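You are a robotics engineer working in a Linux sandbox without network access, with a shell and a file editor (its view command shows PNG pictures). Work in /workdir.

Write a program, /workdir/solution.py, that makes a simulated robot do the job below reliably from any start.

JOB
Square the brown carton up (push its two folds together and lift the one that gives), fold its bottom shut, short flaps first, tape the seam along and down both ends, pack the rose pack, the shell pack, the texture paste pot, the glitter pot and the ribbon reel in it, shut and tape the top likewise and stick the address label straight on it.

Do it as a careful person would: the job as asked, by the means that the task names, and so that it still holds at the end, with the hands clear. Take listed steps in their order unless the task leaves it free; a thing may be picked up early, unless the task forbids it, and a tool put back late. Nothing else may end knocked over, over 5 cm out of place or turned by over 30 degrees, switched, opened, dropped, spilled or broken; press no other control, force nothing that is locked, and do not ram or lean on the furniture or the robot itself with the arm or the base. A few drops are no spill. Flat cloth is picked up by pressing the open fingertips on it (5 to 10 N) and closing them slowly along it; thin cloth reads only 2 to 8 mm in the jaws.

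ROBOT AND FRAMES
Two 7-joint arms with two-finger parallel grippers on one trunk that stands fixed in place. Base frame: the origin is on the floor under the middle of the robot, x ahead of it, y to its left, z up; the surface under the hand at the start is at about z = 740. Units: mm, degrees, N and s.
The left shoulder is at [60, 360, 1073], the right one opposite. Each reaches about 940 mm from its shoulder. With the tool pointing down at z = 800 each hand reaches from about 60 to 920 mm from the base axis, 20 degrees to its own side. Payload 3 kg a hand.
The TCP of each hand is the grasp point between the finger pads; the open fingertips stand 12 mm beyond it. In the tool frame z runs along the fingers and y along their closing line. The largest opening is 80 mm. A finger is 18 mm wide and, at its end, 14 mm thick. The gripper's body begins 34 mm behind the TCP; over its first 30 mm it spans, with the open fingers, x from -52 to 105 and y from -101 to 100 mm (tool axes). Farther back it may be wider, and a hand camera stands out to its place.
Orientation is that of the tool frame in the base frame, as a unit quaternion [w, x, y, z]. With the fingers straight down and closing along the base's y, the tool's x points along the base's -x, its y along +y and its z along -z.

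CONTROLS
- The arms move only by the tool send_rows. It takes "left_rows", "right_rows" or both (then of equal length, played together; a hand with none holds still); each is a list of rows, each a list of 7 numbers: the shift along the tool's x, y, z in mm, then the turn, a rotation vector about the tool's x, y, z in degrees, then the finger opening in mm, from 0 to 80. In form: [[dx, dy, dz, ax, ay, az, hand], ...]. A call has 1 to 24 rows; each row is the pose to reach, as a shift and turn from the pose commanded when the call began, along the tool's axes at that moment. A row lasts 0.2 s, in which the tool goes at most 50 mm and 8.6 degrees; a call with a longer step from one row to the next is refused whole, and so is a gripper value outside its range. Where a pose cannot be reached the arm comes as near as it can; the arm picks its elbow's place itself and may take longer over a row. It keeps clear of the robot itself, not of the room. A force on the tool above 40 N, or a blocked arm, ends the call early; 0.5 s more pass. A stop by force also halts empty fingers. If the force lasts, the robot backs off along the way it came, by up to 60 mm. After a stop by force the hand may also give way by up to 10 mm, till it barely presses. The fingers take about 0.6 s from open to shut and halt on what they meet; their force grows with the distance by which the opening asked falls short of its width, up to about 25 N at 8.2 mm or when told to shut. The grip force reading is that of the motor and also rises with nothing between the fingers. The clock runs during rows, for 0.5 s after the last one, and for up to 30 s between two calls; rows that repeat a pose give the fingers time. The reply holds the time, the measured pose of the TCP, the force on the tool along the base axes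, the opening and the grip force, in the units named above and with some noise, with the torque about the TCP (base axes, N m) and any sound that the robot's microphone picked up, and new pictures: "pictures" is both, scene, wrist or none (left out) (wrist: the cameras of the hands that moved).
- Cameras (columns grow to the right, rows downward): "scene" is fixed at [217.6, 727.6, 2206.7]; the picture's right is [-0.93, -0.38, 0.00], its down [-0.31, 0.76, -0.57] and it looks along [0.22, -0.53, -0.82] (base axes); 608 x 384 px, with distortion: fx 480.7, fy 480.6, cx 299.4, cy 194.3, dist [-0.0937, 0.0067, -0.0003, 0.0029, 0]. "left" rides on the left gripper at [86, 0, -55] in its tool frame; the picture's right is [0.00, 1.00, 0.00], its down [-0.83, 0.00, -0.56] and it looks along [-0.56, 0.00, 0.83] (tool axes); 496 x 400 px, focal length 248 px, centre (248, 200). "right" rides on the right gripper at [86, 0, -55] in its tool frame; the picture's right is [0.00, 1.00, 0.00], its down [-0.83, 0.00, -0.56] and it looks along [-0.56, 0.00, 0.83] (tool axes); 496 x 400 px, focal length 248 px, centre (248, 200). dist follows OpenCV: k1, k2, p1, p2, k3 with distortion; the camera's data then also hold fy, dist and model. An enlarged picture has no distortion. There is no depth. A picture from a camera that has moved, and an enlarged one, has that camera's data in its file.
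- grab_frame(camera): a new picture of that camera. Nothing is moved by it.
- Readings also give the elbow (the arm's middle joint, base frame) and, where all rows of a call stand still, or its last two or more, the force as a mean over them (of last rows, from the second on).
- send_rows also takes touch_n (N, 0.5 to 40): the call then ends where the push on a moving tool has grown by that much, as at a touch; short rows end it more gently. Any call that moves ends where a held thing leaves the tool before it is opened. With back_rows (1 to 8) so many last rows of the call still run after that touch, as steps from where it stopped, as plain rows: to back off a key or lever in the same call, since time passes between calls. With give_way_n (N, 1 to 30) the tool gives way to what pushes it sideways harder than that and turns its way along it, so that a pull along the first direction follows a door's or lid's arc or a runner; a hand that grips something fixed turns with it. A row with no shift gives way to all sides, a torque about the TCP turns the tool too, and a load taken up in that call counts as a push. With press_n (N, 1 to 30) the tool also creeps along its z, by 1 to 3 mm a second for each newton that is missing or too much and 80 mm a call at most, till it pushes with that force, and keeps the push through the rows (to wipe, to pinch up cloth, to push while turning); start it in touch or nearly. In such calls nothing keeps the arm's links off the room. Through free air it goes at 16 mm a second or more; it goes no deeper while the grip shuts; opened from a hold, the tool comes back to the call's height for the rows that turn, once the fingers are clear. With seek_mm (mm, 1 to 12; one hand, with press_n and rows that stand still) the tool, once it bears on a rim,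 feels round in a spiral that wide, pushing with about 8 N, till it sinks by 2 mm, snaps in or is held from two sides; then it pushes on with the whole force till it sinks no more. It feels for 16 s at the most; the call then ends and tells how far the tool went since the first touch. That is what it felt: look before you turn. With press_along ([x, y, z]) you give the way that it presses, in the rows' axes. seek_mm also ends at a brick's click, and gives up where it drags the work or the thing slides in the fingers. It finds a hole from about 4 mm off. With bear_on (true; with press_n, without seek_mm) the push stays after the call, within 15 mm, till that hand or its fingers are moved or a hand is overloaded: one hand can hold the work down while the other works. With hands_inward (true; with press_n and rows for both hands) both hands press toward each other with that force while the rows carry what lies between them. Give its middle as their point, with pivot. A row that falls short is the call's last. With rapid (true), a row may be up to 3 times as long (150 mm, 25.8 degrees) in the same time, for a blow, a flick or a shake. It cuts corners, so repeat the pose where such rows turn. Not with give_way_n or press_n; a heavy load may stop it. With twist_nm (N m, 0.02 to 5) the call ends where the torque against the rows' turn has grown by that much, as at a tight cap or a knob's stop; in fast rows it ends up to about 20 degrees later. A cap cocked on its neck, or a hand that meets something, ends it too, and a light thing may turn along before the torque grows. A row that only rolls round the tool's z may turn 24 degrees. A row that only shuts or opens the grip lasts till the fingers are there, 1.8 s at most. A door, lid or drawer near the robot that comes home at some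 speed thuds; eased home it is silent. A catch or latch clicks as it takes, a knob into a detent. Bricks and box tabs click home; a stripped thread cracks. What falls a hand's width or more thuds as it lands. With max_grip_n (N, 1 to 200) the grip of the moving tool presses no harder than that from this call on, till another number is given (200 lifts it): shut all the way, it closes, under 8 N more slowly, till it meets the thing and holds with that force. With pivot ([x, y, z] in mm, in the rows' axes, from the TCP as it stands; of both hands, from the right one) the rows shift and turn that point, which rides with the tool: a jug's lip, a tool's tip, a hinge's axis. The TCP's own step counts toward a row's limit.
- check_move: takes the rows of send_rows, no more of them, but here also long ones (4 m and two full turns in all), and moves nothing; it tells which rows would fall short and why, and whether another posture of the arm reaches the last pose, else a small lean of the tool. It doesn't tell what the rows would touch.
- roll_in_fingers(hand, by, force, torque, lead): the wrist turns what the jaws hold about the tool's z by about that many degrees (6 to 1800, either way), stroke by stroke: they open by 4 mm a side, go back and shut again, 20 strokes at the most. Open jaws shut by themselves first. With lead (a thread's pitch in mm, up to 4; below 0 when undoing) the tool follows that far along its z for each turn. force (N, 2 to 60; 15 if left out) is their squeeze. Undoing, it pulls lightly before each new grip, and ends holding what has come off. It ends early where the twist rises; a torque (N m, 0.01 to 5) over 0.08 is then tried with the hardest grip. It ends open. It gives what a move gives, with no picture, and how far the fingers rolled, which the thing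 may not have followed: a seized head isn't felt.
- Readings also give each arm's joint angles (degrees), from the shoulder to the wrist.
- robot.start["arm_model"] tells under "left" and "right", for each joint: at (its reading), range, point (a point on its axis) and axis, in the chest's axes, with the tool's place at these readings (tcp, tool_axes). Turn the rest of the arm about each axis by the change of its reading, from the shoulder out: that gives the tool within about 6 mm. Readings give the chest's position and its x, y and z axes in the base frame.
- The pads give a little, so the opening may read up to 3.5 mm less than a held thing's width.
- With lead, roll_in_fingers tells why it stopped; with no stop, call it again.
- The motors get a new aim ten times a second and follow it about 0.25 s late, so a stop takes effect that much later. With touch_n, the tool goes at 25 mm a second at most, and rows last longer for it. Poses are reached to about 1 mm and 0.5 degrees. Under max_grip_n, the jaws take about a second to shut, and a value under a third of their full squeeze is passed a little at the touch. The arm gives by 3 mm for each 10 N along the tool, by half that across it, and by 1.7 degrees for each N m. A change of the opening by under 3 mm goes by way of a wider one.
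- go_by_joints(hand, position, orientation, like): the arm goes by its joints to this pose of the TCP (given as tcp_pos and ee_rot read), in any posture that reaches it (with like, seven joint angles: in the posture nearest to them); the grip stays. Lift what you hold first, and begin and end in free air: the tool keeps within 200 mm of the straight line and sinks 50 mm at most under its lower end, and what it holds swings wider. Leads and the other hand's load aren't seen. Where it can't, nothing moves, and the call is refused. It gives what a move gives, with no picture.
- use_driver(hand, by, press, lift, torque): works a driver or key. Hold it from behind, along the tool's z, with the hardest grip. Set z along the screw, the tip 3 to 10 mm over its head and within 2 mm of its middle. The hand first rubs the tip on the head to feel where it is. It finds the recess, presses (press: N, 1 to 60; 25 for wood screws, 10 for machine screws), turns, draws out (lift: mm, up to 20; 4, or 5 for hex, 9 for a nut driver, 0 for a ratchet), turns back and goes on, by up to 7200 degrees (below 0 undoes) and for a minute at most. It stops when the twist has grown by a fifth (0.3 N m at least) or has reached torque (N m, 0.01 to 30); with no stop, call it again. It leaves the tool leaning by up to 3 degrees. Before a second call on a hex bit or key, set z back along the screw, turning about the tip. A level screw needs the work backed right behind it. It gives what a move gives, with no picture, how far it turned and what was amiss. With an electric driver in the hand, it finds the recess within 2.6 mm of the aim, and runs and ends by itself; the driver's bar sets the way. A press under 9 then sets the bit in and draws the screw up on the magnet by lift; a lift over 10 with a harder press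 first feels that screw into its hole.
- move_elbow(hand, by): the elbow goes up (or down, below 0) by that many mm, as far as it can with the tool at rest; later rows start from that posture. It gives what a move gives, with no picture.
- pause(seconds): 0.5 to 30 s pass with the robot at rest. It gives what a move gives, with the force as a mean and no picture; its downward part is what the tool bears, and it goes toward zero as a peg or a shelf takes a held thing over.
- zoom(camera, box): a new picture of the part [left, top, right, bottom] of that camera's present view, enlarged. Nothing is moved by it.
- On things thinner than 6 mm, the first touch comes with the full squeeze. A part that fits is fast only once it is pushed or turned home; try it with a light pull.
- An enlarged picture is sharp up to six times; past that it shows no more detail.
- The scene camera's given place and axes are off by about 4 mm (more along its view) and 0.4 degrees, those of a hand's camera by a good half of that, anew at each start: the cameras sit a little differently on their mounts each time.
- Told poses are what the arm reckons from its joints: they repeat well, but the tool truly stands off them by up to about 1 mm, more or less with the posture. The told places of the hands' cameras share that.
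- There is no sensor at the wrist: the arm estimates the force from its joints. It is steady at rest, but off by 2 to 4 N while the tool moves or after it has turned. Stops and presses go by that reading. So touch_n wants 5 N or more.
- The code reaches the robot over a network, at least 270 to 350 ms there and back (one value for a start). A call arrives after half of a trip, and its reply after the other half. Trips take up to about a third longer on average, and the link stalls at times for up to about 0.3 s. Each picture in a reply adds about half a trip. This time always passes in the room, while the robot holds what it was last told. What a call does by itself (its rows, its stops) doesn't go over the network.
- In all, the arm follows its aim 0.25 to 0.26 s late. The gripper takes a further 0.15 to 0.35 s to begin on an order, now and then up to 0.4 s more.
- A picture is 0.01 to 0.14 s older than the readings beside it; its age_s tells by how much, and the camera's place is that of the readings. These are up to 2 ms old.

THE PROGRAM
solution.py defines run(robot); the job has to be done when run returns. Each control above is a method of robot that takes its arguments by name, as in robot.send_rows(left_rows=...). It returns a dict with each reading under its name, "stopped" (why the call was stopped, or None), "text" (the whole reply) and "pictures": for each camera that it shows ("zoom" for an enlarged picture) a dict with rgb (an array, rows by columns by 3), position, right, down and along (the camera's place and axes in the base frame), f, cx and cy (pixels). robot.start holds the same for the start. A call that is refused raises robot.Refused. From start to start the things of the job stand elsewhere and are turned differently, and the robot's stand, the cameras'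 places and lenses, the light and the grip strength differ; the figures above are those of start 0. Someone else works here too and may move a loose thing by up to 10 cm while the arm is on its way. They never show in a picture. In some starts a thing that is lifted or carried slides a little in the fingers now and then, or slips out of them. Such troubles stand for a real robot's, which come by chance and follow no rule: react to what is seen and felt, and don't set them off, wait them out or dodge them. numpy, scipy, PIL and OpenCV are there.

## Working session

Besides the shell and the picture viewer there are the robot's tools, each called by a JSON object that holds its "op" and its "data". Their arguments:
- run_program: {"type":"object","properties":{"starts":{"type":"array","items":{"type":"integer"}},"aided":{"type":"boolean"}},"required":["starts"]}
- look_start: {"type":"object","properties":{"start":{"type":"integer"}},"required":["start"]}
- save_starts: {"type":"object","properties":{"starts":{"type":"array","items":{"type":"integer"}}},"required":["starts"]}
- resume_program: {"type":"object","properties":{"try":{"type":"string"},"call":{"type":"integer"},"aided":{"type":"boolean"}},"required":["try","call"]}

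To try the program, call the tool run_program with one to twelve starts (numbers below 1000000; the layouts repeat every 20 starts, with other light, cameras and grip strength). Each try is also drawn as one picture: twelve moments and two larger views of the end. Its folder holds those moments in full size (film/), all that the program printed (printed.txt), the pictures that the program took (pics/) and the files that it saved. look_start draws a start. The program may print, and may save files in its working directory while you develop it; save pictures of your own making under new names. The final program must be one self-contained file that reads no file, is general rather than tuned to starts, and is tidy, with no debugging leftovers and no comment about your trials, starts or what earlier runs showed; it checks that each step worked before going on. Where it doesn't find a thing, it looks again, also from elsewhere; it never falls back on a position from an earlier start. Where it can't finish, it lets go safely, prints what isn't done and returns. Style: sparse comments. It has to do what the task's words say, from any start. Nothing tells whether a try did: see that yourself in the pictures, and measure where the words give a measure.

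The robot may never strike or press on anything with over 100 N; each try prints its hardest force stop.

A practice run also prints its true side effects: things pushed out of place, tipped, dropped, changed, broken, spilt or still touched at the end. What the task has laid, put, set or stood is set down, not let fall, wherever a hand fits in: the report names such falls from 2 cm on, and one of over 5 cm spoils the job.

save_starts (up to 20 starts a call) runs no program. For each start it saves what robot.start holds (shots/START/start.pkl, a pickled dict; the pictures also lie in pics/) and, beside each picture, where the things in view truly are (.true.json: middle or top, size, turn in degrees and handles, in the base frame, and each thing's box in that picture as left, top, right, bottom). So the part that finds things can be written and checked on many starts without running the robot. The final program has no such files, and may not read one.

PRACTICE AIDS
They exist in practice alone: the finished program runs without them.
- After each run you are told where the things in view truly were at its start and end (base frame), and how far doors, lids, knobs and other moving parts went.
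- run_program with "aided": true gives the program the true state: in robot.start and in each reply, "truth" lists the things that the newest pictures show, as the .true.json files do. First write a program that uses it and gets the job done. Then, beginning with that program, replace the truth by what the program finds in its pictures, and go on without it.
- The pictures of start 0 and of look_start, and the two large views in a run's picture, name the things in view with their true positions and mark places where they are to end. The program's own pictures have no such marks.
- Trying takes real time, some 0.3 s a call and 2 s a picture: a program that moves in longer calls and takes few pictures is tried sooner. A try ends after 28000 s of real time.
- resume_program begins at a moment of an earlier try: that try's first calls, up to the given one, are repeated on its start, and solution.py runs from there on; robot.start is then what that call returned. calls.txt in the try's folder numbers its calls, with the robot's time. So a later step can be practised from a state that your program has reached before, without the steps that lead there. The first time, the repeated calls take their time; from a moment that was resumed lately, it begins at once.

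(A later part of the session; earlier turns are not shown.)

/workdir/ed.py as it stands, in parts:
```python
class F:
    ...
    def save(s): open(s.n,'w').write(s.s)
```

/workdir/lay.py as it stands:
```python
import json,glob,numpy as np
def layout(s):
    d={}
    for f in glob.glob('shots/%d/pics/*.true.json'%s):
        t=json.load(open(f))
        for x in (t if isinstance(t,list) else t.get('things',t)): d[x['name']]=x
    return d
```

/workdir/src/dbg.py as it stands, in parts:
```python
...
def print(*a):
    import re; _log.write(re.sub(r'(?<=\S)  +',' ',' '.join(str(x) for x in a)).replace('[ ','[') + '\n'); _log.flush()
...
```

```bash
cd /workdir; wc src/*.py; sed -n 490,760p src/job.py
```

```text
  184   842  6925 src/core.py
  122   741  8494 src/dbg.py
  757  4928 39135 src/job.py
   61   482  3388 src/kin.py
   11    37   332 src/main.py
  369  2804 19472 src/see.py
   69   279  4441 src/spy.py
 1573 10113 82187 total
        side = SIDE[h] * self.box.b
        up, out = Z * cos(deg) - side * sin(deg), Z * sin(deg) + side * cos(deg)
        R = tool(-Z - side, side)
        point = self.box.at(z=level + LONG_HINGE) + side * HALF_WIDE + up * (55 - max(deg, 0) / 9)
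        return point + out * (1.75 + gap + 9 * abs(R[:, 0] @ out)) - 12 * R[:, 2], R, 0

    def spread(self):
        """Bends both long top flaps outward, to let a hand down to the rim."""
        def inside(h, deg, z=0):
            side = SIDE[h] * self.box.b
            return touch(self.box.at(z=ON_BOTTOM + LONG_HINGE + 55 * cos(deg) + 1.75 * sin(deg) + z)
                         + side * (HALF_WIDE + 55 * sin(deg) - 1.75 * cos(deg)), side, 20)

        for h in HANDS[::-1]:
            self.grip[h] = 0
            self.ready(h, [inside(h, 20, 90), inside(h, -14), inside(h, 100)])
        self.path({h: [inside(h, -14, 40), inside(h, -14)] for h in HANDS}, speed=100)
        self.path({h: [inside(h, deg) for deg in (0, 15, 30, 45, 60, 75, 90, 100)] for h in HANDS}, speed=60, hold=1)
        self.path({h: [inside(h, deg, z) for deg, z in ((75, 2), (50, 2), (45, 130))] for h in HANDS}, speed=120)
        self.see_spread()

    def note_things(self, shot, wanted=None):
        """Notes where the label and the goods outside the carton are, and tells which ones the shot shows."""
        found = {name: find_good(shot, name, vec(*shot.eye[:2], TABLE + 6 + GOODS[name][3]), 420, self.box)
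                 for name in GOODS if name not in self.packed}
        if wanted in found:
            found[wanted] = found[wanted] or find_fallen(shot, wanted, self.box)
        found[LABEL] = find_label(shot, vec(*shot.eye[:2], TABLE + LABEL_HEIGHT), 520)
        found = {name: top for name, top in found.items() if top and top.mid[1] < 520 and in_sight(shot, top.mid, self.box)}
        self.things.update(found)
        return found

    def hunt(self, name):
        near = [top.mid for other, top in self.things.items() if other == name or name not in self.things]
        eyes = [vec(self.bench.front + x, y, 1170) for y in (100, 330, -200, -480) for x in (230, 80)]
        for eye in ([np.mean(near, axis=0) + vec(-20, 0, 300)] if near else []) + eyes:
            h = 'left' if eye[1] > -110 else 'right'
            self.park(OTHER[h])
            if name in self.note_things(self.peer(h, eye), name):
                return self.things[name]
        return None

    def find(self, name):
        top = self.hunt(name)
        if not top:
            raise Stuck('the %s is not to be seen' % name)
        return top

    def berth(self, name, z=0, inward=0):
        a, lean = BERTHS[name][:2]
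        R = touch(Z, -np.sign(a) * self.box.a, lean)[1]
        passing = np.interp(z, (27, 36), (0, 10))  # the hand's body has to pass a short flap's edge
        a -= np.sign(a * lean) * max(inward, passing)
        return self.box.at(a, 0, ON_BOTTOM * 2 - 46 * cos(lean) + 19 * abs(sin(lean)) + z) - 12 * R[:, 2], R

    def blocks(self, but=None):
        """The goods and the label's feeder as obstacles."""
        blocks = []
        for name, place in self.things.items():
            if name == LABEL:
                blocks += [(place, (35, 20), 10), (place.place(38), (60, 60), 1)]
            elif name != but:
                a, b = np.array(GOODS[name][1:3]) / 2
                blocks.append((place, (0, 0), a) if a == b else (place, (a - 5, b - 5), 5))
        return blocks

    def grips(self, name):
        """The ways to grip a thing: the side, lean and sway of the hand, the depth, offset and width, and a cost."""
        (_, length, width, height), (_, lean, hang, depth, offset) = GOODS[name], BERTHS[name]
        if self.things[name].fallen:
            return [(deg, tilt, 0, 14 if hang else width / 2 + 4, 0, across, -tilt / 10) for tilt in (10, -20, -32, -45)
                    for deg, across in ((0, height), (180, height), (90, length), (270, length)) if across < 60]
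        if hang:
            slants = np.linspace((hang, depth, offset), (lean, depth - 2, offset - 16), 4)
            return [(deg, lean - tilt, sway, deep, off, width, abs(sway) - tilt / 2 + (off - best) / 3) for deg in (0, 180)
                    for tilt, deep, best in slants for off in {best, offset} for sway in (0, -4, 4, -8, 8)]
        return [(deg, tilt, 0, depth, 0, width, (lean - tilt) / 2) for deg in range(0, 360, 15) for tilt in (lean, -25)]

    def plan_pick(self, name, leeway):
        """The hand, the poses and the width for taking a thing so that it hangs as wanted in the carton."""
        top, options = self.things[name], []
        near_hands = ('left',) if top.mid[1] > 200 else HANDS
        blocks = self.blocks(name) + [(self.box.place(z=150), (92, 120), 10), (self.box.place(z=172), (95, 65), 10), TABLE_TOP]
        for deg, tilt, sway, depth, offset, width, cost in self.grips(name):
            side = heading(top.deg + deg)
            R = turn(side, sway) @ touch(Z, side, tilt)[1]
            p = top.mid - depth * Z - offset * side - 12 * R[:, 2]
            room = clearance(hand_points(p, R, width + 14), blocks)
            cost -= 4 * min(room, leeway) + 0.1 * min(room, 20)
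            options += [(cost, near_hands, 12, p, R, width), (cost + 3, HANDS, 8, p, R, width)]
        for _, hands, margin, p, R, width in sorted(options, key=lambda o: o[0]):
            for tip in (-15, 10):
                look = touch(Z, heading(azimuth(R[:, 0])), tip)[1]
                poses = [(top.mid + z * Z - 35 * look[:, 0], look) for z in (230, 95)]
                if clearance(hand_points(*poses[1], 80), blocks) < 5:
                    poses[1] = poses[1][0] + 65 * Z, look
                poses += [(p, R), (p + 230 * Z, R), self.berth(name, 190), self.berth(name)]
                spare, h = max((self.chain[h].follow(poses)[1], h) for h in hands)
                if spare > margin:
                    return h, poses, width
        raise Stuck('the %s is out of reach' % name)

    def feel(self, h, name, R):
        """Looks at a thing from close by, touches its top, and tells how far that is from where it was thought to be."""
        top = self.things[name]
        now = find_good(self.shot(h), name, top.mid, 120, self.box)
        if not top.near(now, 14):
            raise Missed
        on_top = now.mid - R @ vec(-9 * np.sign(R[2, 0]), 0, 12)
        self.path({h: [(on_top + 50 * Z, R, 0), (on_top + 6 * Z,)]}, speed=100, hold=1)
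        if not self.move(h, on_top - 12 * Z, touch_n=6, speed=10):
            raise Missed
        lower = min(self.pos(h)[2] - on_top[2], 0)
        self.move(h, on_top + 15 * Z, speed=100)
        return now.mid - top.mid + lower * Z

    def take(self, name, leeway):
        """Takes a thing up and tells with which hand."""
        top = self.find(name)
        if top.fallen:
            top = self.find(name)
        h, poses, width = self.plan_pick(name, leeway)
        p, R = poses[2]
        self.park(OTHER[h], p[1])
        self.grip[h] = 80
        self.ready(h, poses)
        if top.fallen:
            before, opening = p - 70 * R[:, 2], width + 22
        else:
            self.move(h, *poses[1])
            p = p + self.feel(h, name, R)
            before, opening = p + 26 * Z, width + 14
        self.move(h, before, R, opening, speed=100, hold=3)
        if not self.move(h, p, touch_n=10):
            self.move(h, grip=0, hold=2, max_grip_n=GENTLE)
            if abs(self.width(h) + 1.5 - width) < 5 or top.fallen and self.width(h) > 20:
                self.taken_at[h] = p, R
                self.path({h: [(before,), (vec(*before[:2], p[2] + 230),)]}, speed=150)
                return h
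            self.move(h, grip=opening, hold=2)
        self.move(h, before)
        raise Missed

    def lay_down(self, h, name):
        """A pack that meets the floor early hangs too steeply: it is stood farther in and tipped over its lower edge."""
        z = self.pos(h)[2] - self.berth(name)[0][2]
        if z > 7:
            inward, self.grip[h] = min(2 * z, 40), 0
            arc = (z + 5, 0), (z + 5, inward), (z, inward), (z - 5, inward / 2), (z - 16, 0)
            with suppress(Bumped):
                self.path({h: [self.berth(name, *w) for w in arc]}, speed=20, hold=1)

    def stow(self, h, name):
        self.move(h, *self.berth(name, 190), speed=150)
        self.move(h, *self.berth(name, 45), speed=100)
        width = self.width(h)
        down = [self.berth(name, z) for z in (36, 27, -8, -8)]
        if self.path({h: down + [(None, None, width + 9)]}, hold=3, touch_n=13 if name.endswith('pot') else 26):
            if name.endswith('pack'):
                self.lay_down(h, name)
            self.move(h, grip=width + 9, hold=3)
        del self.taken_at[h]
        self.move(h, *self.berth(name, 190), max_grip_n=FIRM)
        return width > 20

    def see_spread(self):
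        self.park('left')
        self.see_box(148, (170, 170), (206, 256, 8))

    def pack(self, name):
        for tries in range(7):
            try:
                stowed = self.stow(self.take(name, 7 + 2 * tries), name)
            except Missed:
                continue
            except (Slipped, Bumped, Short):
                stowed = False
                self.clear_hands()
            self.see_spread()
            inside = lies_in(self.view, self.box, name)
            if stowed and inside or (stowed or inside) and not self.hunt(name):
                self.packed.append(name)
                del self.things[name]
                return
        raise Stuck('the %s could not be packed' % name)

    def raise_flaps(self):
        self.see_spread()
        for h in HANDS[::-1]:
            self.grip[h] = 0
            p, R, _ = self.outside(h, ON_BOTTOM, -52, 25)
            aside = p + SIDE[h] * self.box.b * 25
            self.ready(h, [(aside + 150 * Z, R), (p, R), self.outside(h, ON_BOTTOM, 48)])
            self.path({h: [(aside + 20 * Z,), (p,)]}, speed=120)
        self.path({h: [self.outside(h, ON_BOTTOM, deg) for deg in np.linspace(-52, 14, 7)] for h in HANDS}, speed=50, hold=1)
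        self.path({h: [self.outside(h, ON_BOTTOM, -10, 40)] for h in HANDS}, speed=100)
        self.park('left')
        self.see_box(ON_BOTTOM + ON_FLAPS, (ON_BOTTOM + ON_FLAPS - 4,) * 2)

    def peel(self, goal):
        for _ in range(5):
            sheet = self.find(LABEL)
            self.park('right')
            self.ready('left', [nip(sheet, -70, 200, 35), nip(sheet, -70, 0, 35), nip(sheet, -12, 140, 35),
                                nip(goal, 0, 110, 50), nip(goal, -24, 11, 50)])
            self.move('left', *nip(sheet, -70, 70, 35))
            if not sheet.near(find_label(self.shot('left'), sheet.mid, 130), 10):
                continue
            self.move('left', *nip(sheet, -70, 0, 35, 36), speed=100)
            self.move('left', *nip(sheet, -30, 0, 35), speed=40)
            self.path({'left': [nip(sheet, -28, 7, 35, 20), nip(sheet, -28, 8, 35, 5)]}, speed=20, hold=3)
            self.move('left', grip=0, hold=5, give_way_n=4)
            self.path({'left': [nip(sheet, a, z, 35) for a, z in ((-27, 14), (-24, 24), (-19, 36), (-13, 52))]}, speed=25)
            self.move('left', *nip(sheet, -12, 140, 35), speed=150)
            if not sheet.near(find_label(self.shot('left'), sheet.mid, 130), 10):
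                self.taken_at['left'] = nip(sheet, -30, 10, 35)[:2]
                return
        raise Stuck('the label does not come off its feeder')

    def label(self):
        def dab(a, z, b=0, bearing=-45, tilt=35):
            return touch(goal.at(a, b, z), heading(goal.deg + bearing), tilt)

        goal = self.box.place(-3, 33, 2 * ON_BOTTOM)
        self.peel(goal)
        self.grip['right'] = 0
        self.ready('right', [dab(80, 200, -220, -45, 0), dab(75, 50, -55), dab(30, 0), dab(-30, 0, 0, -90, 0)])
        self.path({'left': [nip(goal, 2, 110, 50), nip(goal, 2, 70, 50)]}, speed=150)
        self.move('right', *dab(75, 50, -55), speed=150)
        del self.taken_at['left']
        self.path({'left': [nip(goal, a, z, 50) for a, z in ((2, 59), (-8, 50), (-17, 35), (-22.5, 21), (-24.5, 12.5))]},
                  speed=25, hold=1)
        self.path({'right': [dab(60, 25), dab(28, 8)]}, speed=80)
        self.move('right', *dab(28, -3), speed=15, hold=2)
        self.move('left', *nip(goal, -21, 16, 50, 10), hold=3)
        self.move('left', *nip(goal, -55, 28, 50), speed=20)
        self.path({'left': [nip(goal, -70, 60, 50), nip(goal.place(0, 260), -70, 150, 50)]})
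        self.park('left')
        for a, b in ((0, 14), (-30, 14), (-30, -14), (0, -14), (30, -14), (30, 14)):
            self.path({'right': [(self.aim['right'][0] + 14 * Z,), dab(a, 6, b, -90, 0)]}, speed=80, hold=1)
            self.move('right', *dab(a, -3, b, -90, 0), speed=12, hold=2)
        self.see_box(2 * ON_BOTTOM, size=(201, 145, 2))
        sheet = find_label(self.view, goal.mid, 130)
        if not goal.near(sheet, 30) or abs(wrap(sheet.deg - self.box.deg, 180)) > 5:
            raise Stuck('the label does not lie straight on the carton')

    def clear_hands(self):
        for h in HANDS * 2:
            with suppress(Stuck, self.robot.Refused):
                self.put_back(h)
                if not self.grip[h]:
                    self.move(h, grip=min(self.width(h) + 20, 80), hold=2)
                self.park(h)

    def steps(self):
        return [('finding the carton and the tape gun', self.survey),
                ('laying the carton ready', self.slide_flat),
                ('squaring it up', self.square),
                ('standing it up', self.stand_up),
                ('folding the bottom', self.fold, ON_FLAPS),
                ('taping the bottom', self.tape, ON_FLAPS),
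                ('turning it over', self.turn_over),
                ('opening the top', self.spread),
                *[('packing the ' + name, self.pack, name) for name in GOODS],
                ('raising the top flaps', self.raise_flaps),
                ('folding the top', self.fold, ON_BOTTOM),
                ('taping the top', self.tape, ON_BOTTOM),
                ('sticking the label on', self.label)]
```

```bash
cd /workdir; cat src/see.py
```

```text
TABLE = 740.0
LENS = vec(86, 0, -55)
PAD = vec(45, 38.6, 94.3)

# Colours as (red - green, blue - green) in log units, relative to the table's wood.
WHITE, PINK, BLUE, PURPLE = vec(-.20, .28), vec(.02, .24), vec(-.50, .44), vec(-.16, .52)
MINT, YELLOW = vec(-.61, .19), vec(-.07, -.35)

# Telling colour, length, width and height.
GOODS = {'rose pack': (PINK, 80, 50, 30), 'shell pack': (BLUE, 70, 45, 26), 'texture paste pot': (MINT, 52, 52, 40),
         'glitter pot': (YELLOW, 38, 38, 38), 'ribbon reel': (PURPLE, 52, 52, 26)}


def heading(deg):
    return turn(Z, deg) @ X


def azimuth(v):
    return float(np.degrees(np.arctan2(v[1], v[0])))


def wrap(deg, period=360):
    return (deg + period / 2) % period - period / 2


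def disc(r):
    return cv2.getStructuringElement(cv2.MORPH_ELLIPSE, (2 * int(r) + 1,) * 2)


class Place:
    """A level frame: a lies along its heading and b to the left of that."""

    skew, fit, fallen = 0.0, 0.0, False

    def __init__(self, mid, deg, z):
        self.mid, self.deg = vec(mid[0], mid[1], z), deg
        self.a, self.b = heading(deg), heading(deg + 90)

    def at(self, a=0.0, b=0.0, z=0.0):
        return self.mid + a * self.a + b * self.b + z * Z

    def place(self, a=0.0, b=0.0, z=0.0, deg=0.0):
        return Place(self.at(a, b), self.deg + deg, self.mid[2] + z)

    def near(self, other, within):
        return other is not None and np.linalg.norm(other.mid - self.mid) < within


def lens_offset(pics):
    """How far a hand camera sits off its told place, in its own axes, from where it sees the open finger pads."""
    grey = np.max([np.asarray(p['rgb'], np.float32).max(axis=2) for p in pics], axis=0)
    f, cx, cy = (pics[0][k] for k in ('f', 'cx', 'cy'))
    rays = []
    for s in (-1, 1):
        u, v = int(cx + s * f * PAD[0] / PAD[2]) - 45, int(cy + f * PAD[1] / PAD[2]) - 55
        part = cv2.GaussianBlur(grey[v:v + 110, u:u + 90], (0, 0), 0.8)
        dark = np.median(part[45:65, 37:53])
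        mask = cv2.morphologyEx(np.uint8(part < dark + 0.45 * (np.median(part) - dark)), cv2.MORPH_OPEN, disc(2))
        rims = cv2.findContours(mask, cv2.RETR_EXTERNAL, cv2.CHAIN_APPROX_NONE)[0]
        m = cv2.moments(max(rims, key=cv2.contourArea)) if rims else {'m00': 0}
        if not 1500 < m['m00'] * (248 / f) ** 2 < 2900:
            return None
        rays.append(vec((u + 0.5 + m['m10'] / m['m00'] - cx) / f, (v + 0.5 + m['m01'] / m['m00'] - cy) / f, 1))
    if abs(rays[0][1] - rays[1][1]) > 0.015:
        return None
    return PAD * vec(0, 1, 1) - (rays[0] + rays[1]) * PAD[0] / (rays[1][0] - rays[0][0])


class Shot:
    """A hand camera's picture as brightness and two colour differences, all relative to the wood."""

    def __init__(self, pic, opening, offset, wood=None):
        self.axes = np.array([pic['right'], pic['down'], pic['along']], float)
        self.eye = np.array(pic['position'], float) + offset @ self.axes
        self.f, self.centre = pic['f'], vec(pic['cx'], pic['cy']) - 0.5
        r, g, b = np.log(np.asarray(pic['rgb'], np.float32) + 8).transpose(2, 0, 1)
        tone = np.dstack([g, r - g, b - g])
        hidden = np.zeros(g.shape, np.uint8)
        for s in (-1, 1):
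            u = 1.08 * opening - 3
            finger = [(u, 272), (1.2 * u + 52, 272), (1.5 * u + 125, 345), (1.8 * u + 150, 400), (u + 20, 400), (u, 350)]
            cv2.fillPoly(hidden, [np.int32([(self.centre[0] + s * x, y) for x, y in finger])], 1)
        soft = cv2.blur(tone, (5, 5))[hidden == 0]
        brown = soft[(soft[:, 1] - soft[:, 2] > 0.3) & (np.abs(soft[:, 1] + soft[:, 2] + 0.1) < 0.2)]
        base = np.median(brown if len(brown) > 500 else soft, axis=0)
        self.wood = base[1:] if wood is None else wood
        self.tone = tone - np.float32([base[0], *self.wood])
        self.tone[hidden > 0] = np.nan

    def at(self, points):
        """The tones seen at these points (rows x columns x 3); nan where they are out of sight."""
        d = (points - self.eye) @ self.axes.T
        uv = np.float32(self.centre + self.f * d[..., :2] / np.maximum(d[..., 2:], 1))
        return cv2.remap(self.tone, uv[..., 0], uv[..., 1], cv2.INTER_LINEAR, borderValue=(np.nan,) * 3)


class Plan:
    """A shot laid out on the level plane at height z."""

    def __init__(self, shot, z, low=(200, -950), high=(1100, 600), step=2.0):
        self.low, self.step, self.z = np.array(low[:2], float), step, z
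        x, y = np.meshgrid(np.arange(low[0], high[0], step), np.arange(low[1], high[1], step))
        self.points = np.dstack([x, y, np.full_like(x, z)])
        tone = shot.at(self.points)
        self.seen = np.isfinite(tone[..., 0])
        self.tone = np.nan_to_num(tone)
        self.light, self.red, self.blue = self.tone.transpose(2, 0, 1)

    def like(self, colour, within):
        return np.hypot(self.red - colour[0], self.blue - colour[1]) < within

    def on_wood(self, mask, part):
        """Whether a patch is wholly in sight, with wood round that part of it."""
        near, around = (cv2.dilate(mask, disc(r / self.step)) > mask for r in (4, 20))
        return self.seen[near].all() and (self.like((-.03, 0), 0.16) & self.seen)[around].mean() > part

    def patches(self, mask, close=0, clean=0, least=100):
        """(middle, long side, short side, heading of the long side, mask) of each patch."""
        mask = cv2.morphologyEx(np.uint8(mask), cv2.MORPH_CLOSE, disc(close / self.step))
        cv2.drawContours(mask, cv2.findContours(mask, cv2.RETR_EXTERNAL, cv2.CHAIN_APPROX_SIMPLE)[0], -1, 1, -1)
        mask = cv2.morphologyEx(mask, cv2.MORPH_OPEN, disc(clean / self.step))
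        for rim in cv2.findContours(mask, cv2.RETR_EXTERNAL, cv2.CHAIN_APPROX_SIMPLE)[0]:
            if cv2.contourArea(rim) * self.step ** 2 >= least:
                mid, (w, h), deg = cv2.minAreaRect(rim)
                yield (vec(*(self.low + self.step * np.array(mid)), self.z), self.step * max(w, h), self.step * min(w, h),
                       deg + 90 * (h > w), cv2.drawContours(np.zeros_like(mask), [rim], 0, 1, -1))


def cardness(tone):
    """About 1 on brown card, which is a shade greener than the wood, and about 0 on all else."""
    green, warm = -tone[..., 1] - tone[..., 2], tone[..., 1] - tone[..., 2]
    return np.clip(green / 0.05, -0.4, 1.6) * np.clip((warm + 0.2) / 0.1, 0, 1)


def spot_card(shot, z, size, near, within, headings):
    """The rough middle and heading of a level rectangle of card, and how well it stands out."""
    step = 4.0
    r = int(np.hypot(*size) / 2 / step) + 6
    plan = Plan(shot, z, near - within - r * step, near + within + r * step, step / 2)
    card = cv2.resize(cardness(cv2.blur(plan.tone, (3, 3))), None, fx=0.5, fy=0.5, interpolation=cv2.INTER_AREA)
    x, y = np.meshgrid(*[np.arange(-r, r + 1) * step] * 2)
    best = (-1,)
    for deg in headings:
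        c, s, _ = heading(deg)
        out = np.maximum(np.abs(x * c + y * s) - size[0] / 2, np.abs(y * c - x * s) - size[1] / 2)
        inner, outer = (out < 0) & (out > -18), (out > 0) & (out < 18)
        fit = cv2.matchTemplate(card, np.float32(inner / inner.sum() - outer / outer.sum()), cv2.TM_CCORR)
        _, score, _, at = cv2.minMaxLoc(fit)
        if score > best[0]:
            best = score, vec(*(plan.low + step * (np.array(at) + r + 0.25)), z), deg
    return best


def edge_pair(shot, mid, deg, length, gap, reach=10.0, slack=3.0, swing=5.0, slope=0.0):
    """Two parallel card edges, gap apart and about deg in heading: their sideways shift, heading and strengths."""
    along, across = heading(deg), heading(deg + 90)
    pixel = np.linalg.norm(shot.eye - mid) / shot.f
    s = np.linspace(-length / 2, length / 2, 60)
    pad = int(2 * (slack + 8 * pixel))
    t = np.arange(-int(2 * reach) - pad, int(2 * reach) + pad + 1) / 2
    best = (-np.inf,)
    for lean in np.arange(-swing, swing + 0.1, 0.5):
        sides = []
        for side in (-1, 1):
            offset = side * gap / 2 / np.cos(np.radians(lean)) + t + s[:, None] * np.tan(np.radians(lean))
            tone = shot.at(mid + side * slope / 2 * Z + s[:, None, None] * along + offset[..., None] * across)
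            hue, light, warm = (np.nan_to_num(gaussian_filter1d(v, blur * pixel, order=1)).reshape(5, 12, -1).mean(axis=1) * 2.5 * blur * pixel
                                for v, blur in ((cardness(tone), 4), (tone[..., 0], 1.4), (tone[..., 1] - tone[..., 2], 3)))
            step = np.hypot(light, warm)
            sides.append(np.mean(0.3 * np.tanh(-2 * side * hue) + step / (step + 0.08), axis=0))
        for d in range(-int(2 * slack), int(2 * slack) + 1):
            one, other = np.roll(sides[0], d)[pad:-pad], np.roll(sides[1], -d)[pad:-pad]
            both = one + other - 0.15 * (d / 2 / slack) ** 2
            k = np.argmax(both)
            if both[k] > best[0]:
                best = both[k], t[pad + k], deg + lean, (one[k], other[k])
    return best[1:]


def find_flat(shot, near=vec(650, -250, 0), within=300):
    """The flat carton's middle and its heading from the left fold to the right one."""
    score, mid, deg = spot_card(shot, TABLE + 8, (343, 241), near, within, range(0, 180, 3))
    if score < 0.35:
        return None
    shift, lean, _ = edge_pair(shot, mid, deg, 320, 241)
    mid = mid + shift * heading(deg + 90)
    shift, deg, _ = edge_pair(shot, mid, lean - 90, 220, 340.5, slack=1.5, swing=2)
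    mid, deg = mid + shift * heading(lean), deg + 90
    s, t = np.meshgrid(np.arange(18, 44), np.r_[-112:-58:2, 58:112:2])
    slots = [np.nan_to_num(shot.at(mid - s[..., None] * heading(d) + t[..., None] * heading(d + 90))[..., 0])
             for d in (deg, deg + 180)]
    depth = [np.mean(np.median(v, axis=1) - v.min(axis=1)) for v in slots]
    return Place(mid, wrap(deg + 180 * np.argmax(depth)), TABLE) if abs(depth[0] - depth[1]) > 0.08 else None


def find_box(shot, near, within, size, sides, ends):
    """The carton seen from above, where its outline lies at these heights along the sides and at both ends."""
    def fitted(mid, deg, swing, handicap):
        shift, lean, one = edge_pair(shot, mid, deg, size[0] - 30, size[1], 16, size[2], swing)
        mid = vec(*(mid + shift * heading(deg + 90))[:2], TABLE + np.mean(ends))
        shift, deg, other = edge_pair(shot, mid, lean - 90, 122, size[0], 22, 1.5, 9, ends[1] - ends[0])
        box = Place(mid + shift * heading(lean), lean, TABLE)
        box.skew, box.fit = deg + 90 - lean, np.mean(one + other) * (min(one) > 0.45) - handicap
        return box

    above = shot.eye[2] - TABLE
    outline = size[0] * (above - sides) / (above - np.mean(ends)), size[1]
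    _, mid, deg = spot_card(shot, TABLE + sides, outline, near.mid, within, near.deg + np.arange(-45, 46, 3))
    box = max(fitted(near.at(z=sides), near.deg, 5, 0), fitted(mid, deg, 15, 0.025), key=lambda box: box.fit)
    return box if box.fit > 0.57 else None


def find_sleeve(shot, near):
    """By how many degrees the lying carton has opened, and where it would lie if it were flat."""
    found = []
    for deg in (3, 13, 23, 33, 45, 60, 90):
        top, shrunk = 7 + 140 * sin(deg), 140 - 140 * cos(deg)
        box = find_box(shot, near.place(-shrunk / 2), 130, (342 - shrunk, 243, 4), top, (top if deg == 90 else 7, top))
        if box:
            found.append((box.fit, deg, box.place(shrunk / 2)))
    return max(found)[1:] if found else (0, find_flat(shot, near.mid, 130))


def find_gun(shot):
    """The middle of the tape roll and the heading from the handle to the head."""
    def teal(z):
        plan = Plan(shot, z, step=1.5)
        return list(plan.patches((plan.red < -0.6) & (plan.blue > 0.05), close=3, clean=4, least=1200))

    for hub, long, short, *_ in teal(TABLE + 55):
        if 62 < short and long < 84:
            for mid, long, short, deg, _ in teal(TABLE + 38):
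                deg += 180 * ((hub - mid) @ heading(deg) < 0)
                if long > 85 and short < 50 and np.linalg.norm((hub - 122 * heading(deg) - 27 * heading(deg + 90) - mid)[:2]) < 30:
                    return Place(hub, wrap(deg), TABLE)
    return None


def gun_in_hand(shot, p, R):
    """The gun's droop about the closing line and its place along the fingers, from the handle's apparent width."""
    rows = np.arange(10, 260, 2)
    tone = shot.tone[rows]
    widths = ((tone[..., 1] < -0.45) & (tone[..., 2] > 0)).sum(axis=1)
    if widths.min() < 40 or tone[:, int(shot.centre[0]), 0].min() < -1.8:
        return None
    sound = np.abs(np.polyval(siegelslopes(widths, rows), rows) - widths) < 2.5
    widths = np.polyval(np.polyfit(rows[sound], widths[sound], 1), rows)
    rays = shot.axes[2] + np.outer((rows - shot.centre[1]) / shot.f, shot.axes[1])
    x, _, z = ((shot.eye + rays * (22 * shot.f / widths)[:, None] - p) @ R).T
    slope, height = np.polyfit(x, z, 1)
    return -np.degrees(np.arctan(slope)) - 1, height + 9.5


def is_taped(shot, top, end):
    """Whether tape lies on that half of the seam and runs at least 35 mm down that end."""
    def stripe(points):
        tone = shot.at(np.array(points)[:, None] + np.arange(-60, 61, 2)[:, None] * top.b)
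        return np.nanmedian(tone[:, 23:38], axis=1) - np.nanmedian(tone[:, np.r_[:11, -11:0]], axis=1)

    seam = stripe([top.at(end * a) for a in range(0, 90, 3)])
    tail = stripe([top.at(end * (HALF_LONG + CARD / 2), 0, -z) for z in range(14, 36, 3)])
    return np.mean(np.linalg.norm(seam, axis=1) > 0.1) > 0.8 and np.all(tail[:, 1] - tail[:, 2] > 0.2)


def find_front(shot):
    """The x of the table's front edge."""
    plan = Plan(shot, TABLE, (220, -700), (640, 100))
    rise = np.abs(plan.light[:, 3:] - plan.light[:, :-3]) * (plan.seen[:, 3:] & plan.seen[:, :-3])
    return 223.0 + 2 * np.argmax(np.median(rise, axis=0))


def in_sight(shot, point, box):
    """Whether the line of sight to a point passes the carton and its spread flaps."""
    line = point + (shot.eye - point) * np.linspace(0, 0.7, 40)[:, None]
    a, b, z = np.abs((line - box.mid) @ np.c_[box.a, box.b, Z]).T
    return not np.any((a < 105) & (z < 170) & (b < np.interp(z, (100, 148, 152), (75, 128, 75))))


def find_good(shot, name, near, within, box):
    """A thing's top face at about the height of near, headed along its long side."""
    colour, length, width, _ = GOODS[name]
    plan = Plan(shot, near[2], near - within, near + within, 1.0 if within > 150 else 0.5)
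    pot = name.endswith('pot')
    found = []
    for spread in (0.2, 0.25, 0.3, 0.35) if pot else (0.14, 0.11):
        tinted = plan.like(colour, spread)
        face = tinted if pot else tinted | plan.like(WHITE, 0.8 * spread) | plan.like((WHITE + colour) / 2, 0.8 * spread)
        for *_, mask in plan.patches(face & plan.seen & (plan.light > -1.2), close=3, clean=6, least=500):
            bright = plan.light > np.percentile(plan.light[mask > 0], 85) - (0.22 if pot else 0.45)
            for mid, long, short, deg, top in plan.patches((mask > 0) & bright, close=4, clean=7, least=500):
                misfit = abs(long - length) + abs(short - width)
                share, light = tinted[top > 0].mean(), np.median(plan.light[top > 0])
                likely = share > 0.75 if pot else share > 0.01 and light > 0.2
                if misfit < 20 and likely and plan.on_wood(top, 0.3) and in_sight(shot, mid, box):
                    radius = plan.step * np.sqrt(top.sum() / np.pi)
                    unround = np.mean(np.linalg.norm(plan.points[top > 0] - mid, axis=1) > radius) * (length == width)
                    if within < 150 or unround < 0.06:
                        found.append((misfit + 200 * unround, Place(mid, deg, near[2])))
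    return min(found, key=lambda f: f[0])[1] if found else None


def find_fallen(shot, name, box):
    """The top of a thing that lies on its side, headed along the longer side of its outline."""
    colour, length, width, height = GOODS[name]
    plan = Plan(shot, TABLE + 3 + width / 2, shot.eye - 260, shot.eye + 260, 1.0)
    white = plan.like(WHITE, 0.14) & (plan.light > -0.8)
    tinted = plan.like(colour, 0.2) & (plan.light > -1.1) & ~white & ~plan.like((0, 0), 0.16)
    if name.endswith('pot'):
        for *_, sheet in plan.patches(white, close=2, clean=20):
            white &= cv2.dilate(sheet, disc(4)) == 0
    body = cv2.medianBlur(np.uint8(tinted | white if name.endswith('pot') else tinted), 3)
    for mid, long, short, deg, mask in plan.patches(body, close=4, clean=8, least=500):
        if (abs(long - length) + abs(short - height) < 20 and tinted[mask > 0].mean() > 0.2
                and plan.on_wood(mask, 0.5) and in_sight(shot, mid, box)):
            top = Place(mid, deg, TABLE + 3 + width)
            top.fallen = True
            return top
    return None


def lies_in(shot, box, name):
    plan = Plan(shot, TABLE + 50, box.mid - 130, box.mid + 130, 1.0)
    inside = np.all(np.abs((plan.points - box.mid) @ np.c_[box.a, box.b]) < (100, 70), axis=2)
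    tinted = plan.like(GOODS[name][0], 0.2 if name.endswith('pot') else 0.16) & (plan.light > -0.9)
    return cv2.erode(np.uint8(tinted & inside), np.ones((2, 2))).sum() > (400 if name.endswith('pot') else 220)


def find_label(shot, near, within):
    """The label at the height of near, headed along its long side and away from the robot."""
    plan = Plan(shot, near[2], near - within, near + within, 1.0 if within > 150 else 0.5)
    for *_, mask in plan.patches(plan.like(WHITE, 0.13) & (plan.light > -1.2), close=3, clean=12, least=4000):
        bright = plan.light > np.percentile(plan.light[mask > 0], 95) - 0.4
        for mid, long, short, deg, _ in plan.patches((mask > 0) & bright, close=3, clean=12, least=4000):
            if abs(long - 92) < 8 and abs(short - 62) < 8:
                return Place(mid, wrap(deg, 180), near[2])
    return None


class Bench:
    """How much room the table leaves between the things on it."""

    def __init__(self, shots, front, flat):
        self.front = front
        plans = [Plan(shot, TABLE, step=4.0) for shot in shots]
        self.low, points = plans[0].low, plans[0].points
        free = (np.abs((points - flat.mid) @ flat.a) < 180) & (np.abs((points - flat.mid) @ flat.b) < 130)
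        free |= points[..., 0] < front + 8
        board = False
        for plan in plans:
            light, red, blue = cv2.blur(plan.tone, (3, 3)).transpose(2, 0, 1)
            board |= (red + blue < -0.02) & (red - blue < -0.05) & (np.hypot(red, blue) < 0.2)
            free |= plan.seen & (np.hypot(red, blue) < 0.14) & (light > -0.8)
        taken = cv2.morphologyEx(np.uint8(~free), cv2.MORPH_OPEN, disc(2))
        taken |= cv2.morphologyEx(np.uint8(~free | board), cv2.MORPH_OPEN, disc(2)) & cv2.dilate(taken, disc(6))
        self.room = 4 * cv2.distanceTransform(1 - taken, cv2.DIST_L2, 5)

    def spots(self, margin, nearest):
        return np.array([(x, y) for x in np.arange(max(self.front + margin, nearest), 700, 10) for y in range(-440, -120, 8)])

    def clear(self, mids, deg, points):
        """For each middle, the least distance to a thing from these points about it."""
        at = np.reshape(mids, (-1, 1, 2)) + np.array(points) @ turn(Z, deg)[:2, :2].T
        i, j = np.clip(np.int32((at - self.low) / 4 + 0.5), 0, np.array(self.room.shape[::-1]) - 1).transpose(2, 0, 1)
        return self.room[j, i].min(axis=1)


def field(a0, a1, b0, b1):
    return [(a, b) for a in np.linspace(a0, a1, int((a1 - a0) / 25) + 2) for b in np.linspace(b0, b1, int((b1 - b0) / 25) + 2)]
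```

```bash
cd /workdir; cat offv.py; cat src/core.py; sed -n 1,150p src/job.py
```

```text
from tools import *
from lay import layout
import time
for f in ('core','kin','see'): exec(open('src/%s.py'%f).read())
np.set_printoptions(precision=1,suppress=True,linewidth=200)
def offs(s):
    st=pickle.load(open('shots/%d/start.pkl'%s,'rb'))
    return [lens_offset([st['pictures'][h],load('sv/%s_%d.pkl'%(k,s))]) for h,k in zip(HANDS,('a0','a1'))]
def shots(s,w=1):
    o=offs(s); return [Shot(load('sv/%s_%d.pkl'%(k,s)),80,w*(o[i] if o[i] is not None else 0*X)) for k,i in (('a0',0),('a1',1),('b0',0))]
def u8(a,lo,hi): return np.uint8(np.clip((np.nan_to_num(a)-lo)/(hi-lo),0,1)*255)
def sheet(ims,c,name='w/a.png'):
    ims=list(ims); ims+=[ims[0]*0]*(-len(ims)%c)
    Image.fromarray(np.vstack([np.hstack(ims[i:i+c]) for i in range(0,len(ims),c)])).save(name)
def pshot(f):
    p=load('runs/%s.pkl'%f); return Shot(p,p['opening'],p['lens'],p['wood']),p
"""Squares, folds, tapes, packs, seals and labels a carton with two arms."""
import re
from contextlib import suppress

import cv2
import numpy as np
from scipy.ndimage import gaussian_filter1d
from scipy.spatial.transform import Rotation as Rot
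from scipy.stats import siegelslopes

X, Y, Z = np.eye(3)
HANDS = ('left', 'right')
GIVE = 0.55  # mm a newton by which a pressing hand stays short of its aim


def vec(*a):
    return np.array(a, float)


def unit(v):
    v = np.asarray(v, float)
    return v / np.linalg.norm(v)


def turn(axis, deg):
    return Rot.from_rotvec(unit(axis) * np.radians(deg)).as_matrix()


def rotvec(R):
    return np.degrees(Rot.from_matrix(R).as_rotvec())


def tool(z, x):
    """Tool axes with the fingers along z and the camera's side toward x."""
    z = unit(z)
    x = unit(np.asarray(x, float) - z * np.dot(x, z))
    return np.column_stack([x, np.cross(z, x), z])


def quat(R):
    q = Rot.from_matrix(R).as_quat()
    return [float(q[3]), float(q[0]), float(q[1]), float(q[2])]


DOWN = tool(-Z, -X)


class Stuck(Exception):
    """A step cannot be finished."""


class Short(Stuck):
    """An arm has not quite reached its pose."""


class Bumped(Stuck):
    """An arm was stopped by something in its way."""


class Missed(Stuck):
    """A thing was not where it had been seen."""


class Slipped(Stuck):
    """A held thing has left the fingers."""


class Arms:
    """Moves of the two hands, given in the base frame."""

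    def __init__(self, robot):
        self.robot = robot
        self.last = robot.start
        self.aim = {h: self.pose(h) for h in HANDS}
        self.chain = {h: Chain(robot.start, h) for h in HANDS}
        self.grip = {h: 80.0 if self.width(h) > 78 else self.width(h) for h in HANDS}
        self.taken_at = {}

    def pose(self, h):
        w, x, y, z = self.last[h + '_ee_rot']
        return np.array(self.last[h + '_tcp_pos'], float), Rot.from_quat([x, y, z, w]).as_matrix()

    def pos(self, h):
        return self.pose(h)[0]

    def force(self, h):
        return np.array(self.last.get(h + '_mean force', self.last[h + '_force']), float)

    def width(self, h):
        return float(self.last[h + '_grip_width'])

    def joints(self, h):
        return np.array(self.last[h + '_joint angles'], float)

    def heard(self, sound):
        return bool(re.search('heard.*' + sound, self.last['text']))

    def check_hold(self):
        if self.taken_at and 'left the tool' in (self.last['stopped'] or ''):
            self.taken_at.clear()
            raise Slipped('a thing slipped out of the fingers')

    def play(self, tracks, jolts=0, **opts):
        """Plays one (position, axes, opening) a row, going on after so many force stops. Tells whether a touch ended it."""
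        for a in range(0, len(next(iter(tracks.values()))), 24):
            rows = {}
            for h, track in tracks.items():
                p0, R0 = self.aim[h]
                rows[h + '_rows'] = [[*map(float, R0.T @ (p - p0)), *map(float, rotvec(R0.T @ R)), float(g)]
                                     for p, R, g in track[a:a + 24]]
            self.last = self.robot.send_rows(**rows, **opts)
            why, short = self.last['stopped'] or '', 'out of reach' in self.last['text']
            for h, track in tracks.items():
                p, R, self.grip[h] = track[a:a + 24][-1]
                self.aim[h] = self.pose(h) if why or short else (p, R)
            self.check_hold()
            if 'as was asked' in why:
                return True
            if 'left the tool' in why or 'limit' in why and jolts > 0:
                done = a + int(re.search(r'row (\d+)', why).group(1)) - 1
                return self.play(self.rows({h: track[done:] for h, track in tracks.items()}, 25, 20), jolts - 1, **opts)
            if why or short:
                raise Bumped(why) if why else Short('a pose is out of reach')
        return False

    def rows(self, ways, speed, spin):
        now = {h: (*self.aim[h], self.grip[h]) for h in ways}
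        tracks = {h: [] for h in ways}
        for k in range(len(next(iter(ways.values())))):
            nxt = {}
            for h, way in ways.items():
                w = tuple(way[k]) + (None,) * (3 - len(way[k]))
                nxt[h] = tuple(a if b is None else np.asarray(b, float) for a, b in zip(now[h], w))
            n = 1
            for h in ways:
                n = max(n, int(np.ceil(np.linalg.norm(nxt[h][0] - now[h][0]) / (0.2 * speed) - 1e-6)),
                        int(np.ceil(np.linalg.norm(rotvec(now[h][1].T @ nxt[h][1])) / (0.2 * spin) - 1e-6)))
            for h in ways:
                (p0, R0, _), (p1, R1, g) = now[h], nxt[h]
                r = Rot.from_matrix(R0.T @ R1).as_rotvec()
                tracks[h] += [(p0 + (p1 - p0) * i / n, R0 @ Rot.from_rotvec(r * i / n).as_matrix(), float(g))
                              for i in range(1, n + 1)]
            now = nxt
        return tracks

    def path(self, ways, speed=200.0, spin=40.0, hold=0, **opts):
        """ways: hand -> waypoints (position, axes, opening; None keeps it), passed at the same moments."""
        tracks = {h: track + track[-1:] * hold for h, track in self.rows(ways, speed, spin).items()}
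        return self.play(tracks, 2 if speed <= 60 else 0, **opts)

    def move(self, h, p=None, R=None, grip=None, **opts):
        return self.path({h: [(p, R, grip)]}, **opts)

    def bear(self, h, newtons):
        """Presses straight down, and keeps that push while the other hand works."""
        p, R = self.aim[h]
        self.move(h, hold=7, press_n=newtons, press_along=[*map(float, -R[2])], bear_on=True)
        self.aim[h] = vec(p[0], p[1], self.pos(h)[2] - GIVE * newtons), R

    def jump(self, h, p, R, like):
        try:
            self.last = self.robot.go_by_joints(hand=h, position=[*map(float, p)], orientation=quat(R), like=[*map(float, like)])
        except self.robot.Refused as why:
            raise Short(str(why)) from None
        self.aim[h] = self.pose(h)
        self.check_hold()
        if self.last['stopped']:
            raise Bumped(self.last['stopped'])

    def ready(self, h, poses, sway=65):
        """Goes to the first of these poses, in free air, in a posture that serves for all, the elbow within sway of its best."""
        q, best = self.chain[h].follow(poses)
        _, spare = self.chain[h].follow([self.pose(h)] + list(poses), self.joints(h)[None])
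        high = min(self.pos(h)[2], poses[0][0][2]) > TABLE + 260
        if spare < np.clip(best - 2, 0, 20 if high else 10) or high and abs(self.joints(h)[2]) > abs(q[2]) + sway:
            with suppress(Short):
                return self.jump(h, *poses[0][:2], q)
        try:
            self.move(h, *poses[0][:2], speed=240, hold=2)
        except Short:
            if not high:
                raise
            self.jump(h, *poses[0][:2], q)
        self.aim[h] = self.pose(h)

FLAP, CARD = 71.0, 3.5
HALF_LONG, HALF_WIDE = 101.75, 71.75
LONG_HINGE, SHORT_HINGE = 50.7, 46.7
ON_FLAPS, ON_BOTTOM = LONG_HINGE + FLAP, LONG_HINGE + CARD / 2
FLAT = field(-172, 172, -121, 121)
TABLE_TOP = Place((0, 0), 0, TABLE), (2000, 2000), 0
GUN_HIGH = vec(560, -420, 1100), turn(Z, 10) @ DOWN
SIDE = {'left': 1, 'right': -1}
OTHER = {'left': 'right', 'right': 'left'}
LABEL, LABEL_HEIGHT = 'address label', 75
GENTLE, FIRM = 19, 200

# Where the fingertips go along the carton, the hand's lean there, the thing's slant, and the grip's depth and offset.
BERTHS = {'rose pack': (-56, 10, 32, 10, 30), 'shell pack': (52, 7, 42, 10, 27), 'texture paste pot': (55, 10, 0, 12, 0),
          'glitter pot': (-56, 10, 0, 12, 0), 'ribbon reel': (-4, -7, 0, 10, 0)}


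def touch(point, side, tilt, opening=0):
    """The fingertips' lowest edge at point, the camera toward side and the hand leaning that way."""
    t = np.radians(tilt)
    R = tool(-Z * np.cos(t) - side * np.sin(t), side)
    return point - R @ vec(9 * np.sign(tilt), 0, 12), R, opening


def nip(sheet, a, z, pitch, opening=None):
    """The fingertips above and below a level sheet, pointing along it, down by pitch and a little to the left."""
    R = tool(sheet.a * cos(pitch) - Z * sin(pitch), sheet.b) @ turn(Y, 9)
    return sheet.at(a, 0, z) - 12 * R[:, 2], R, opening


def clamp(h, axle, deg, half):
    """The open fingertips against a side of the carton, half its width from axle, and turned by deg about it."""
    inward = -SIDE[h] * axle.b
    R = turn(axle.b, deg) @ tool(inward * cos(27) - Z * sin(27), Z)
    return axle.mid - inward * half - R @ vec(9, 0, 12), R, 50


def sin(deg):
    return np.sin(np.radians(deg))


def cos(deg):
    return np.cos(np.radians(deg))


def hand_points(p, R, opening):
    """Points on the outside of a hand in that pose."""
    blocks = (((-9, 9), opening / 2 + 14, (12,)), ((-11, 11), opening / 2 + 26, (-7,)), ((-52,), 22, (-44, -79)),
              ((73, 105), 25, (-41,)), ((-45, 0, 45), 35, (-110, -160, -220)),
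              *(((-19, -10, 0, 10, 19), y, (-34, -50, -70, -105)) for y in range(21, 102, 10)))
    wrist_knob = [(x, y, -142) for x in (-20, 20) for y in (-60, -80, -100)]
    return p + np.array([(x, s * y, z) for xs, y, zs in blocks for x in xs for z in zs for s in (-1, 1)] + wrist_knob) @ R.T


def clearance(points, blocks):
    """The least distance of the points from upright blocks (top face, half sides, rounding)."""
    least = np.inf
    for top, half, rounding in blocks:
        d = points - top.mid
        out = np.abs(d @ np.c_[top.a, top.b]) - half
        aside = np.linalg.norm(np.maximum(out, 0), axis=1) + np.minimum(out.max(axis=1), 0) - rounding
        least = min(least, np.maximum(aside, d[:, 2]).min())
    return least


class Packer(Arms):
    def __init__(self, robot):
        super().__init__(robot)
        self.lens = {h: np.zeros(3) for h in HANDS}
        self.wood = {h: None for h in HANDS}
        self.things, self.packed, self.gun_home = {}, [], None

    def picture(self, h):
        return self.robot.grab_frame(camera=h)['pictures'][h]

    def shot(self, h):
        return Shot(self.picture(h), self.width(h), self.lens[h], self.wood[h])

    def rise(self, h, z):
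        p = self.pos(h)
        if p[2] < z - 5:
            with suppress(Short):
                self.move(h, vec(p[0], p[1], z))

    def park(self, h, clear_of=0):
        p = vec(410, max(360, clear_of + 290) if h == 'left' else -520, 1120)
        if np.linalg.norm(self.pos(h) - p) > 20:
            self.rise(h, 1060)
            self.ready(h, [(p, DOWN)])

    def peer(self, h, eye):
        """A shot straight down from eye, or aslant from nearer by where the arm is too short."""
        for lean, back in ((24, 0), (14, 55), (4, 115), (-6, 185)):
            R = turn(Y, lean) @ DOWN
            p = eye - back * X - R @ LENS
            if self.chain[h].follow([(p, R)])[1] > 8:
                break
        self.rise(h, min(p[2], 1060))
        self.grip[h] = 80
        self.ready(h, [(p, R)])
        if self.width(h) < 78:
            self.move(h, grip=80)
        return self.shot(h)

    def search(self, what, find, y):
        for x, aside in ((580, 0), (470, -90), (680, -90), (680, 70), (470, 70)):
            found = find(self.peer('right', vec(x, y + aside, 1220)))
            if found:
                return found
        raise Stuck('the %s is not to be seen' % what)

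    def survey(self):
        pics = {h: [self.robot.start['pictures'][h]] for h in HANDS}
        self.path({'left': [(vec(420, 130, 1230), DOWN, 80)], 'right': [(vec(290, -330, 1230), DOWN, 80)]})
        pics['right'].append(self.picture('right'))
        self.move('right', vec(420, -400, 1230))
        shots = []
        for h in HANDS:
            pics[h].append(self.picture(h))
            offset = lens_offset(pics[h])
            self.lens[h] = self.lens[h] if offset is None else offset
            shots.append(Shot(pics[h][-1], 80, self.lens[h]))
            self.wood[h] = shots[-1].wood
        self.box = find_flat(shots[1]) or self.search('flat carton', find_flat, -280)
        self.gun = find_gun(shots[1]) or self.search('tape gun', find_gun, -540)
        self.bench = Bench(shots, find_front(Shot(pics['right'][1], 80, self.lens['right'])), self.box)
        self.note_things(shots[0])
        self.station = self.choose_station()

    def choose_station(self):
        spots = self.bench.spots(112, 540)
        room = self.bench.clear(spots, 13, field(-105, 140, -75, 75) + field(-101, 101, -175, 175))
        hand = np.vstack([hand_points(*clamp('left', Place((x, 0), deg, TABLE + z), tip, 88))
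                          for x, deg, z, tip in ((0, 0, 118, 50), (-24, 0, 103, -58), (0, 12, 76, 32))])
        blocks = self.blocks()
        room = np.minimum(room, [2.5 * clearance(hand + vec(*spot, 0), blocks) for spot in spots])
        mid = spots[np.argmax(np.minimum(room, 25) - 0.1 * np.linalg.norm((spots - (552, -190)) * (1.5, 1), axis=1))]
        return Place(mid, np.interp(mid[0], (550, 620), (13, 9)), TABLE)

    def see_flat(self):
        self.park('left')
        for dx, height, within in ((0, 400, 130), (-80, 480, 300), (60, 480, 300)):
            flat = find_flat(self.peer('right', self.box.at(z=height) + dx * X), self.box.mid, within)
            if flat:
                self.box = flat
                return flat
        raise Stuck('the flat carton is not to be seen')

    def see_box(self, sides, ends=None, size=(206, 152, 14)):
```

```bash
cd /workdir; tail -45 runs/093_start334/calls.txt | cut -c1-260; python3 - <<E
from PIL import Image
import numpy as np
d='runs/093_start334/pics/'
import os
fs=sorted(f for f in os.listdir(d) if f.endswith('.png'))[-15:]
print(fs)
ims=[np.array(Image.open(d+f).convert('RGB')) for f in fs]
ims+=[ims[0]*0]*(-len(ims)%4)
Image.fromarray(np.vstack([np.hstack(ims[i:i+4]) for i in range(0,len(ims),4)])).save('w/a.png')
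E
```

```text
280 684.5 s send_rows
281 684.8 s grab_frame
282 686.4 s send_rows
283 689.5 s send_rows
284 691.5 s send_rows
285 691.9 s grab_frame
286 696.3 s send_rows
287 698.0 s send_rows
288 698.3 s grab_frame
289 700.8 s send_rows
290 702.7 s send_rows
291 703.7 s send_rows
292 705.4 s send_rows
293 707.2 s send_rows
294 709.6 s send_rows
295 712.1 s send_rows
296 717.1 s send_rows
297 719.0 s send_rows
298 720.2 s send_rows
299 725.7 s send_rows
300 728.7 s send_rows
301 729.0 s grab_frame
302 730.6 s send_rows
303 733.6 s send_rows
304 735.7 s send_rows
305 736.0 s grab_frame
306 738.1 s send_rows
307 740.9 s send_rows
308 741.2 s grab_frame
309 744.0 s send_rows
310 744.3 s grab_frame
311 747.6 s send_rows
312 748.0 s grab_frame
313 750.9 s send_rows
314 751.2 s grab_frame
315 754.0 s send_rows
316 757.0 s send_rows
317 757.4 s grab_frame
318 760.0 s send_rows
319 760.3 s grab_frame
320 763.6 s send_rows
321 764.0 s grab_frame
322 766.8 s send_rows
323 767.1 s grab_frame
324 769.8 s send_rows
['309_left.png', '312_left.png', '329_right.png', '333_left.png', '336_left.png', '350_right.png', '354_left.png', '358_left.png', '360_left.png', '362_left.png', '364_left.png', '367_right.png', '369_right.png', '371_right.png', '373_right.png']
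```

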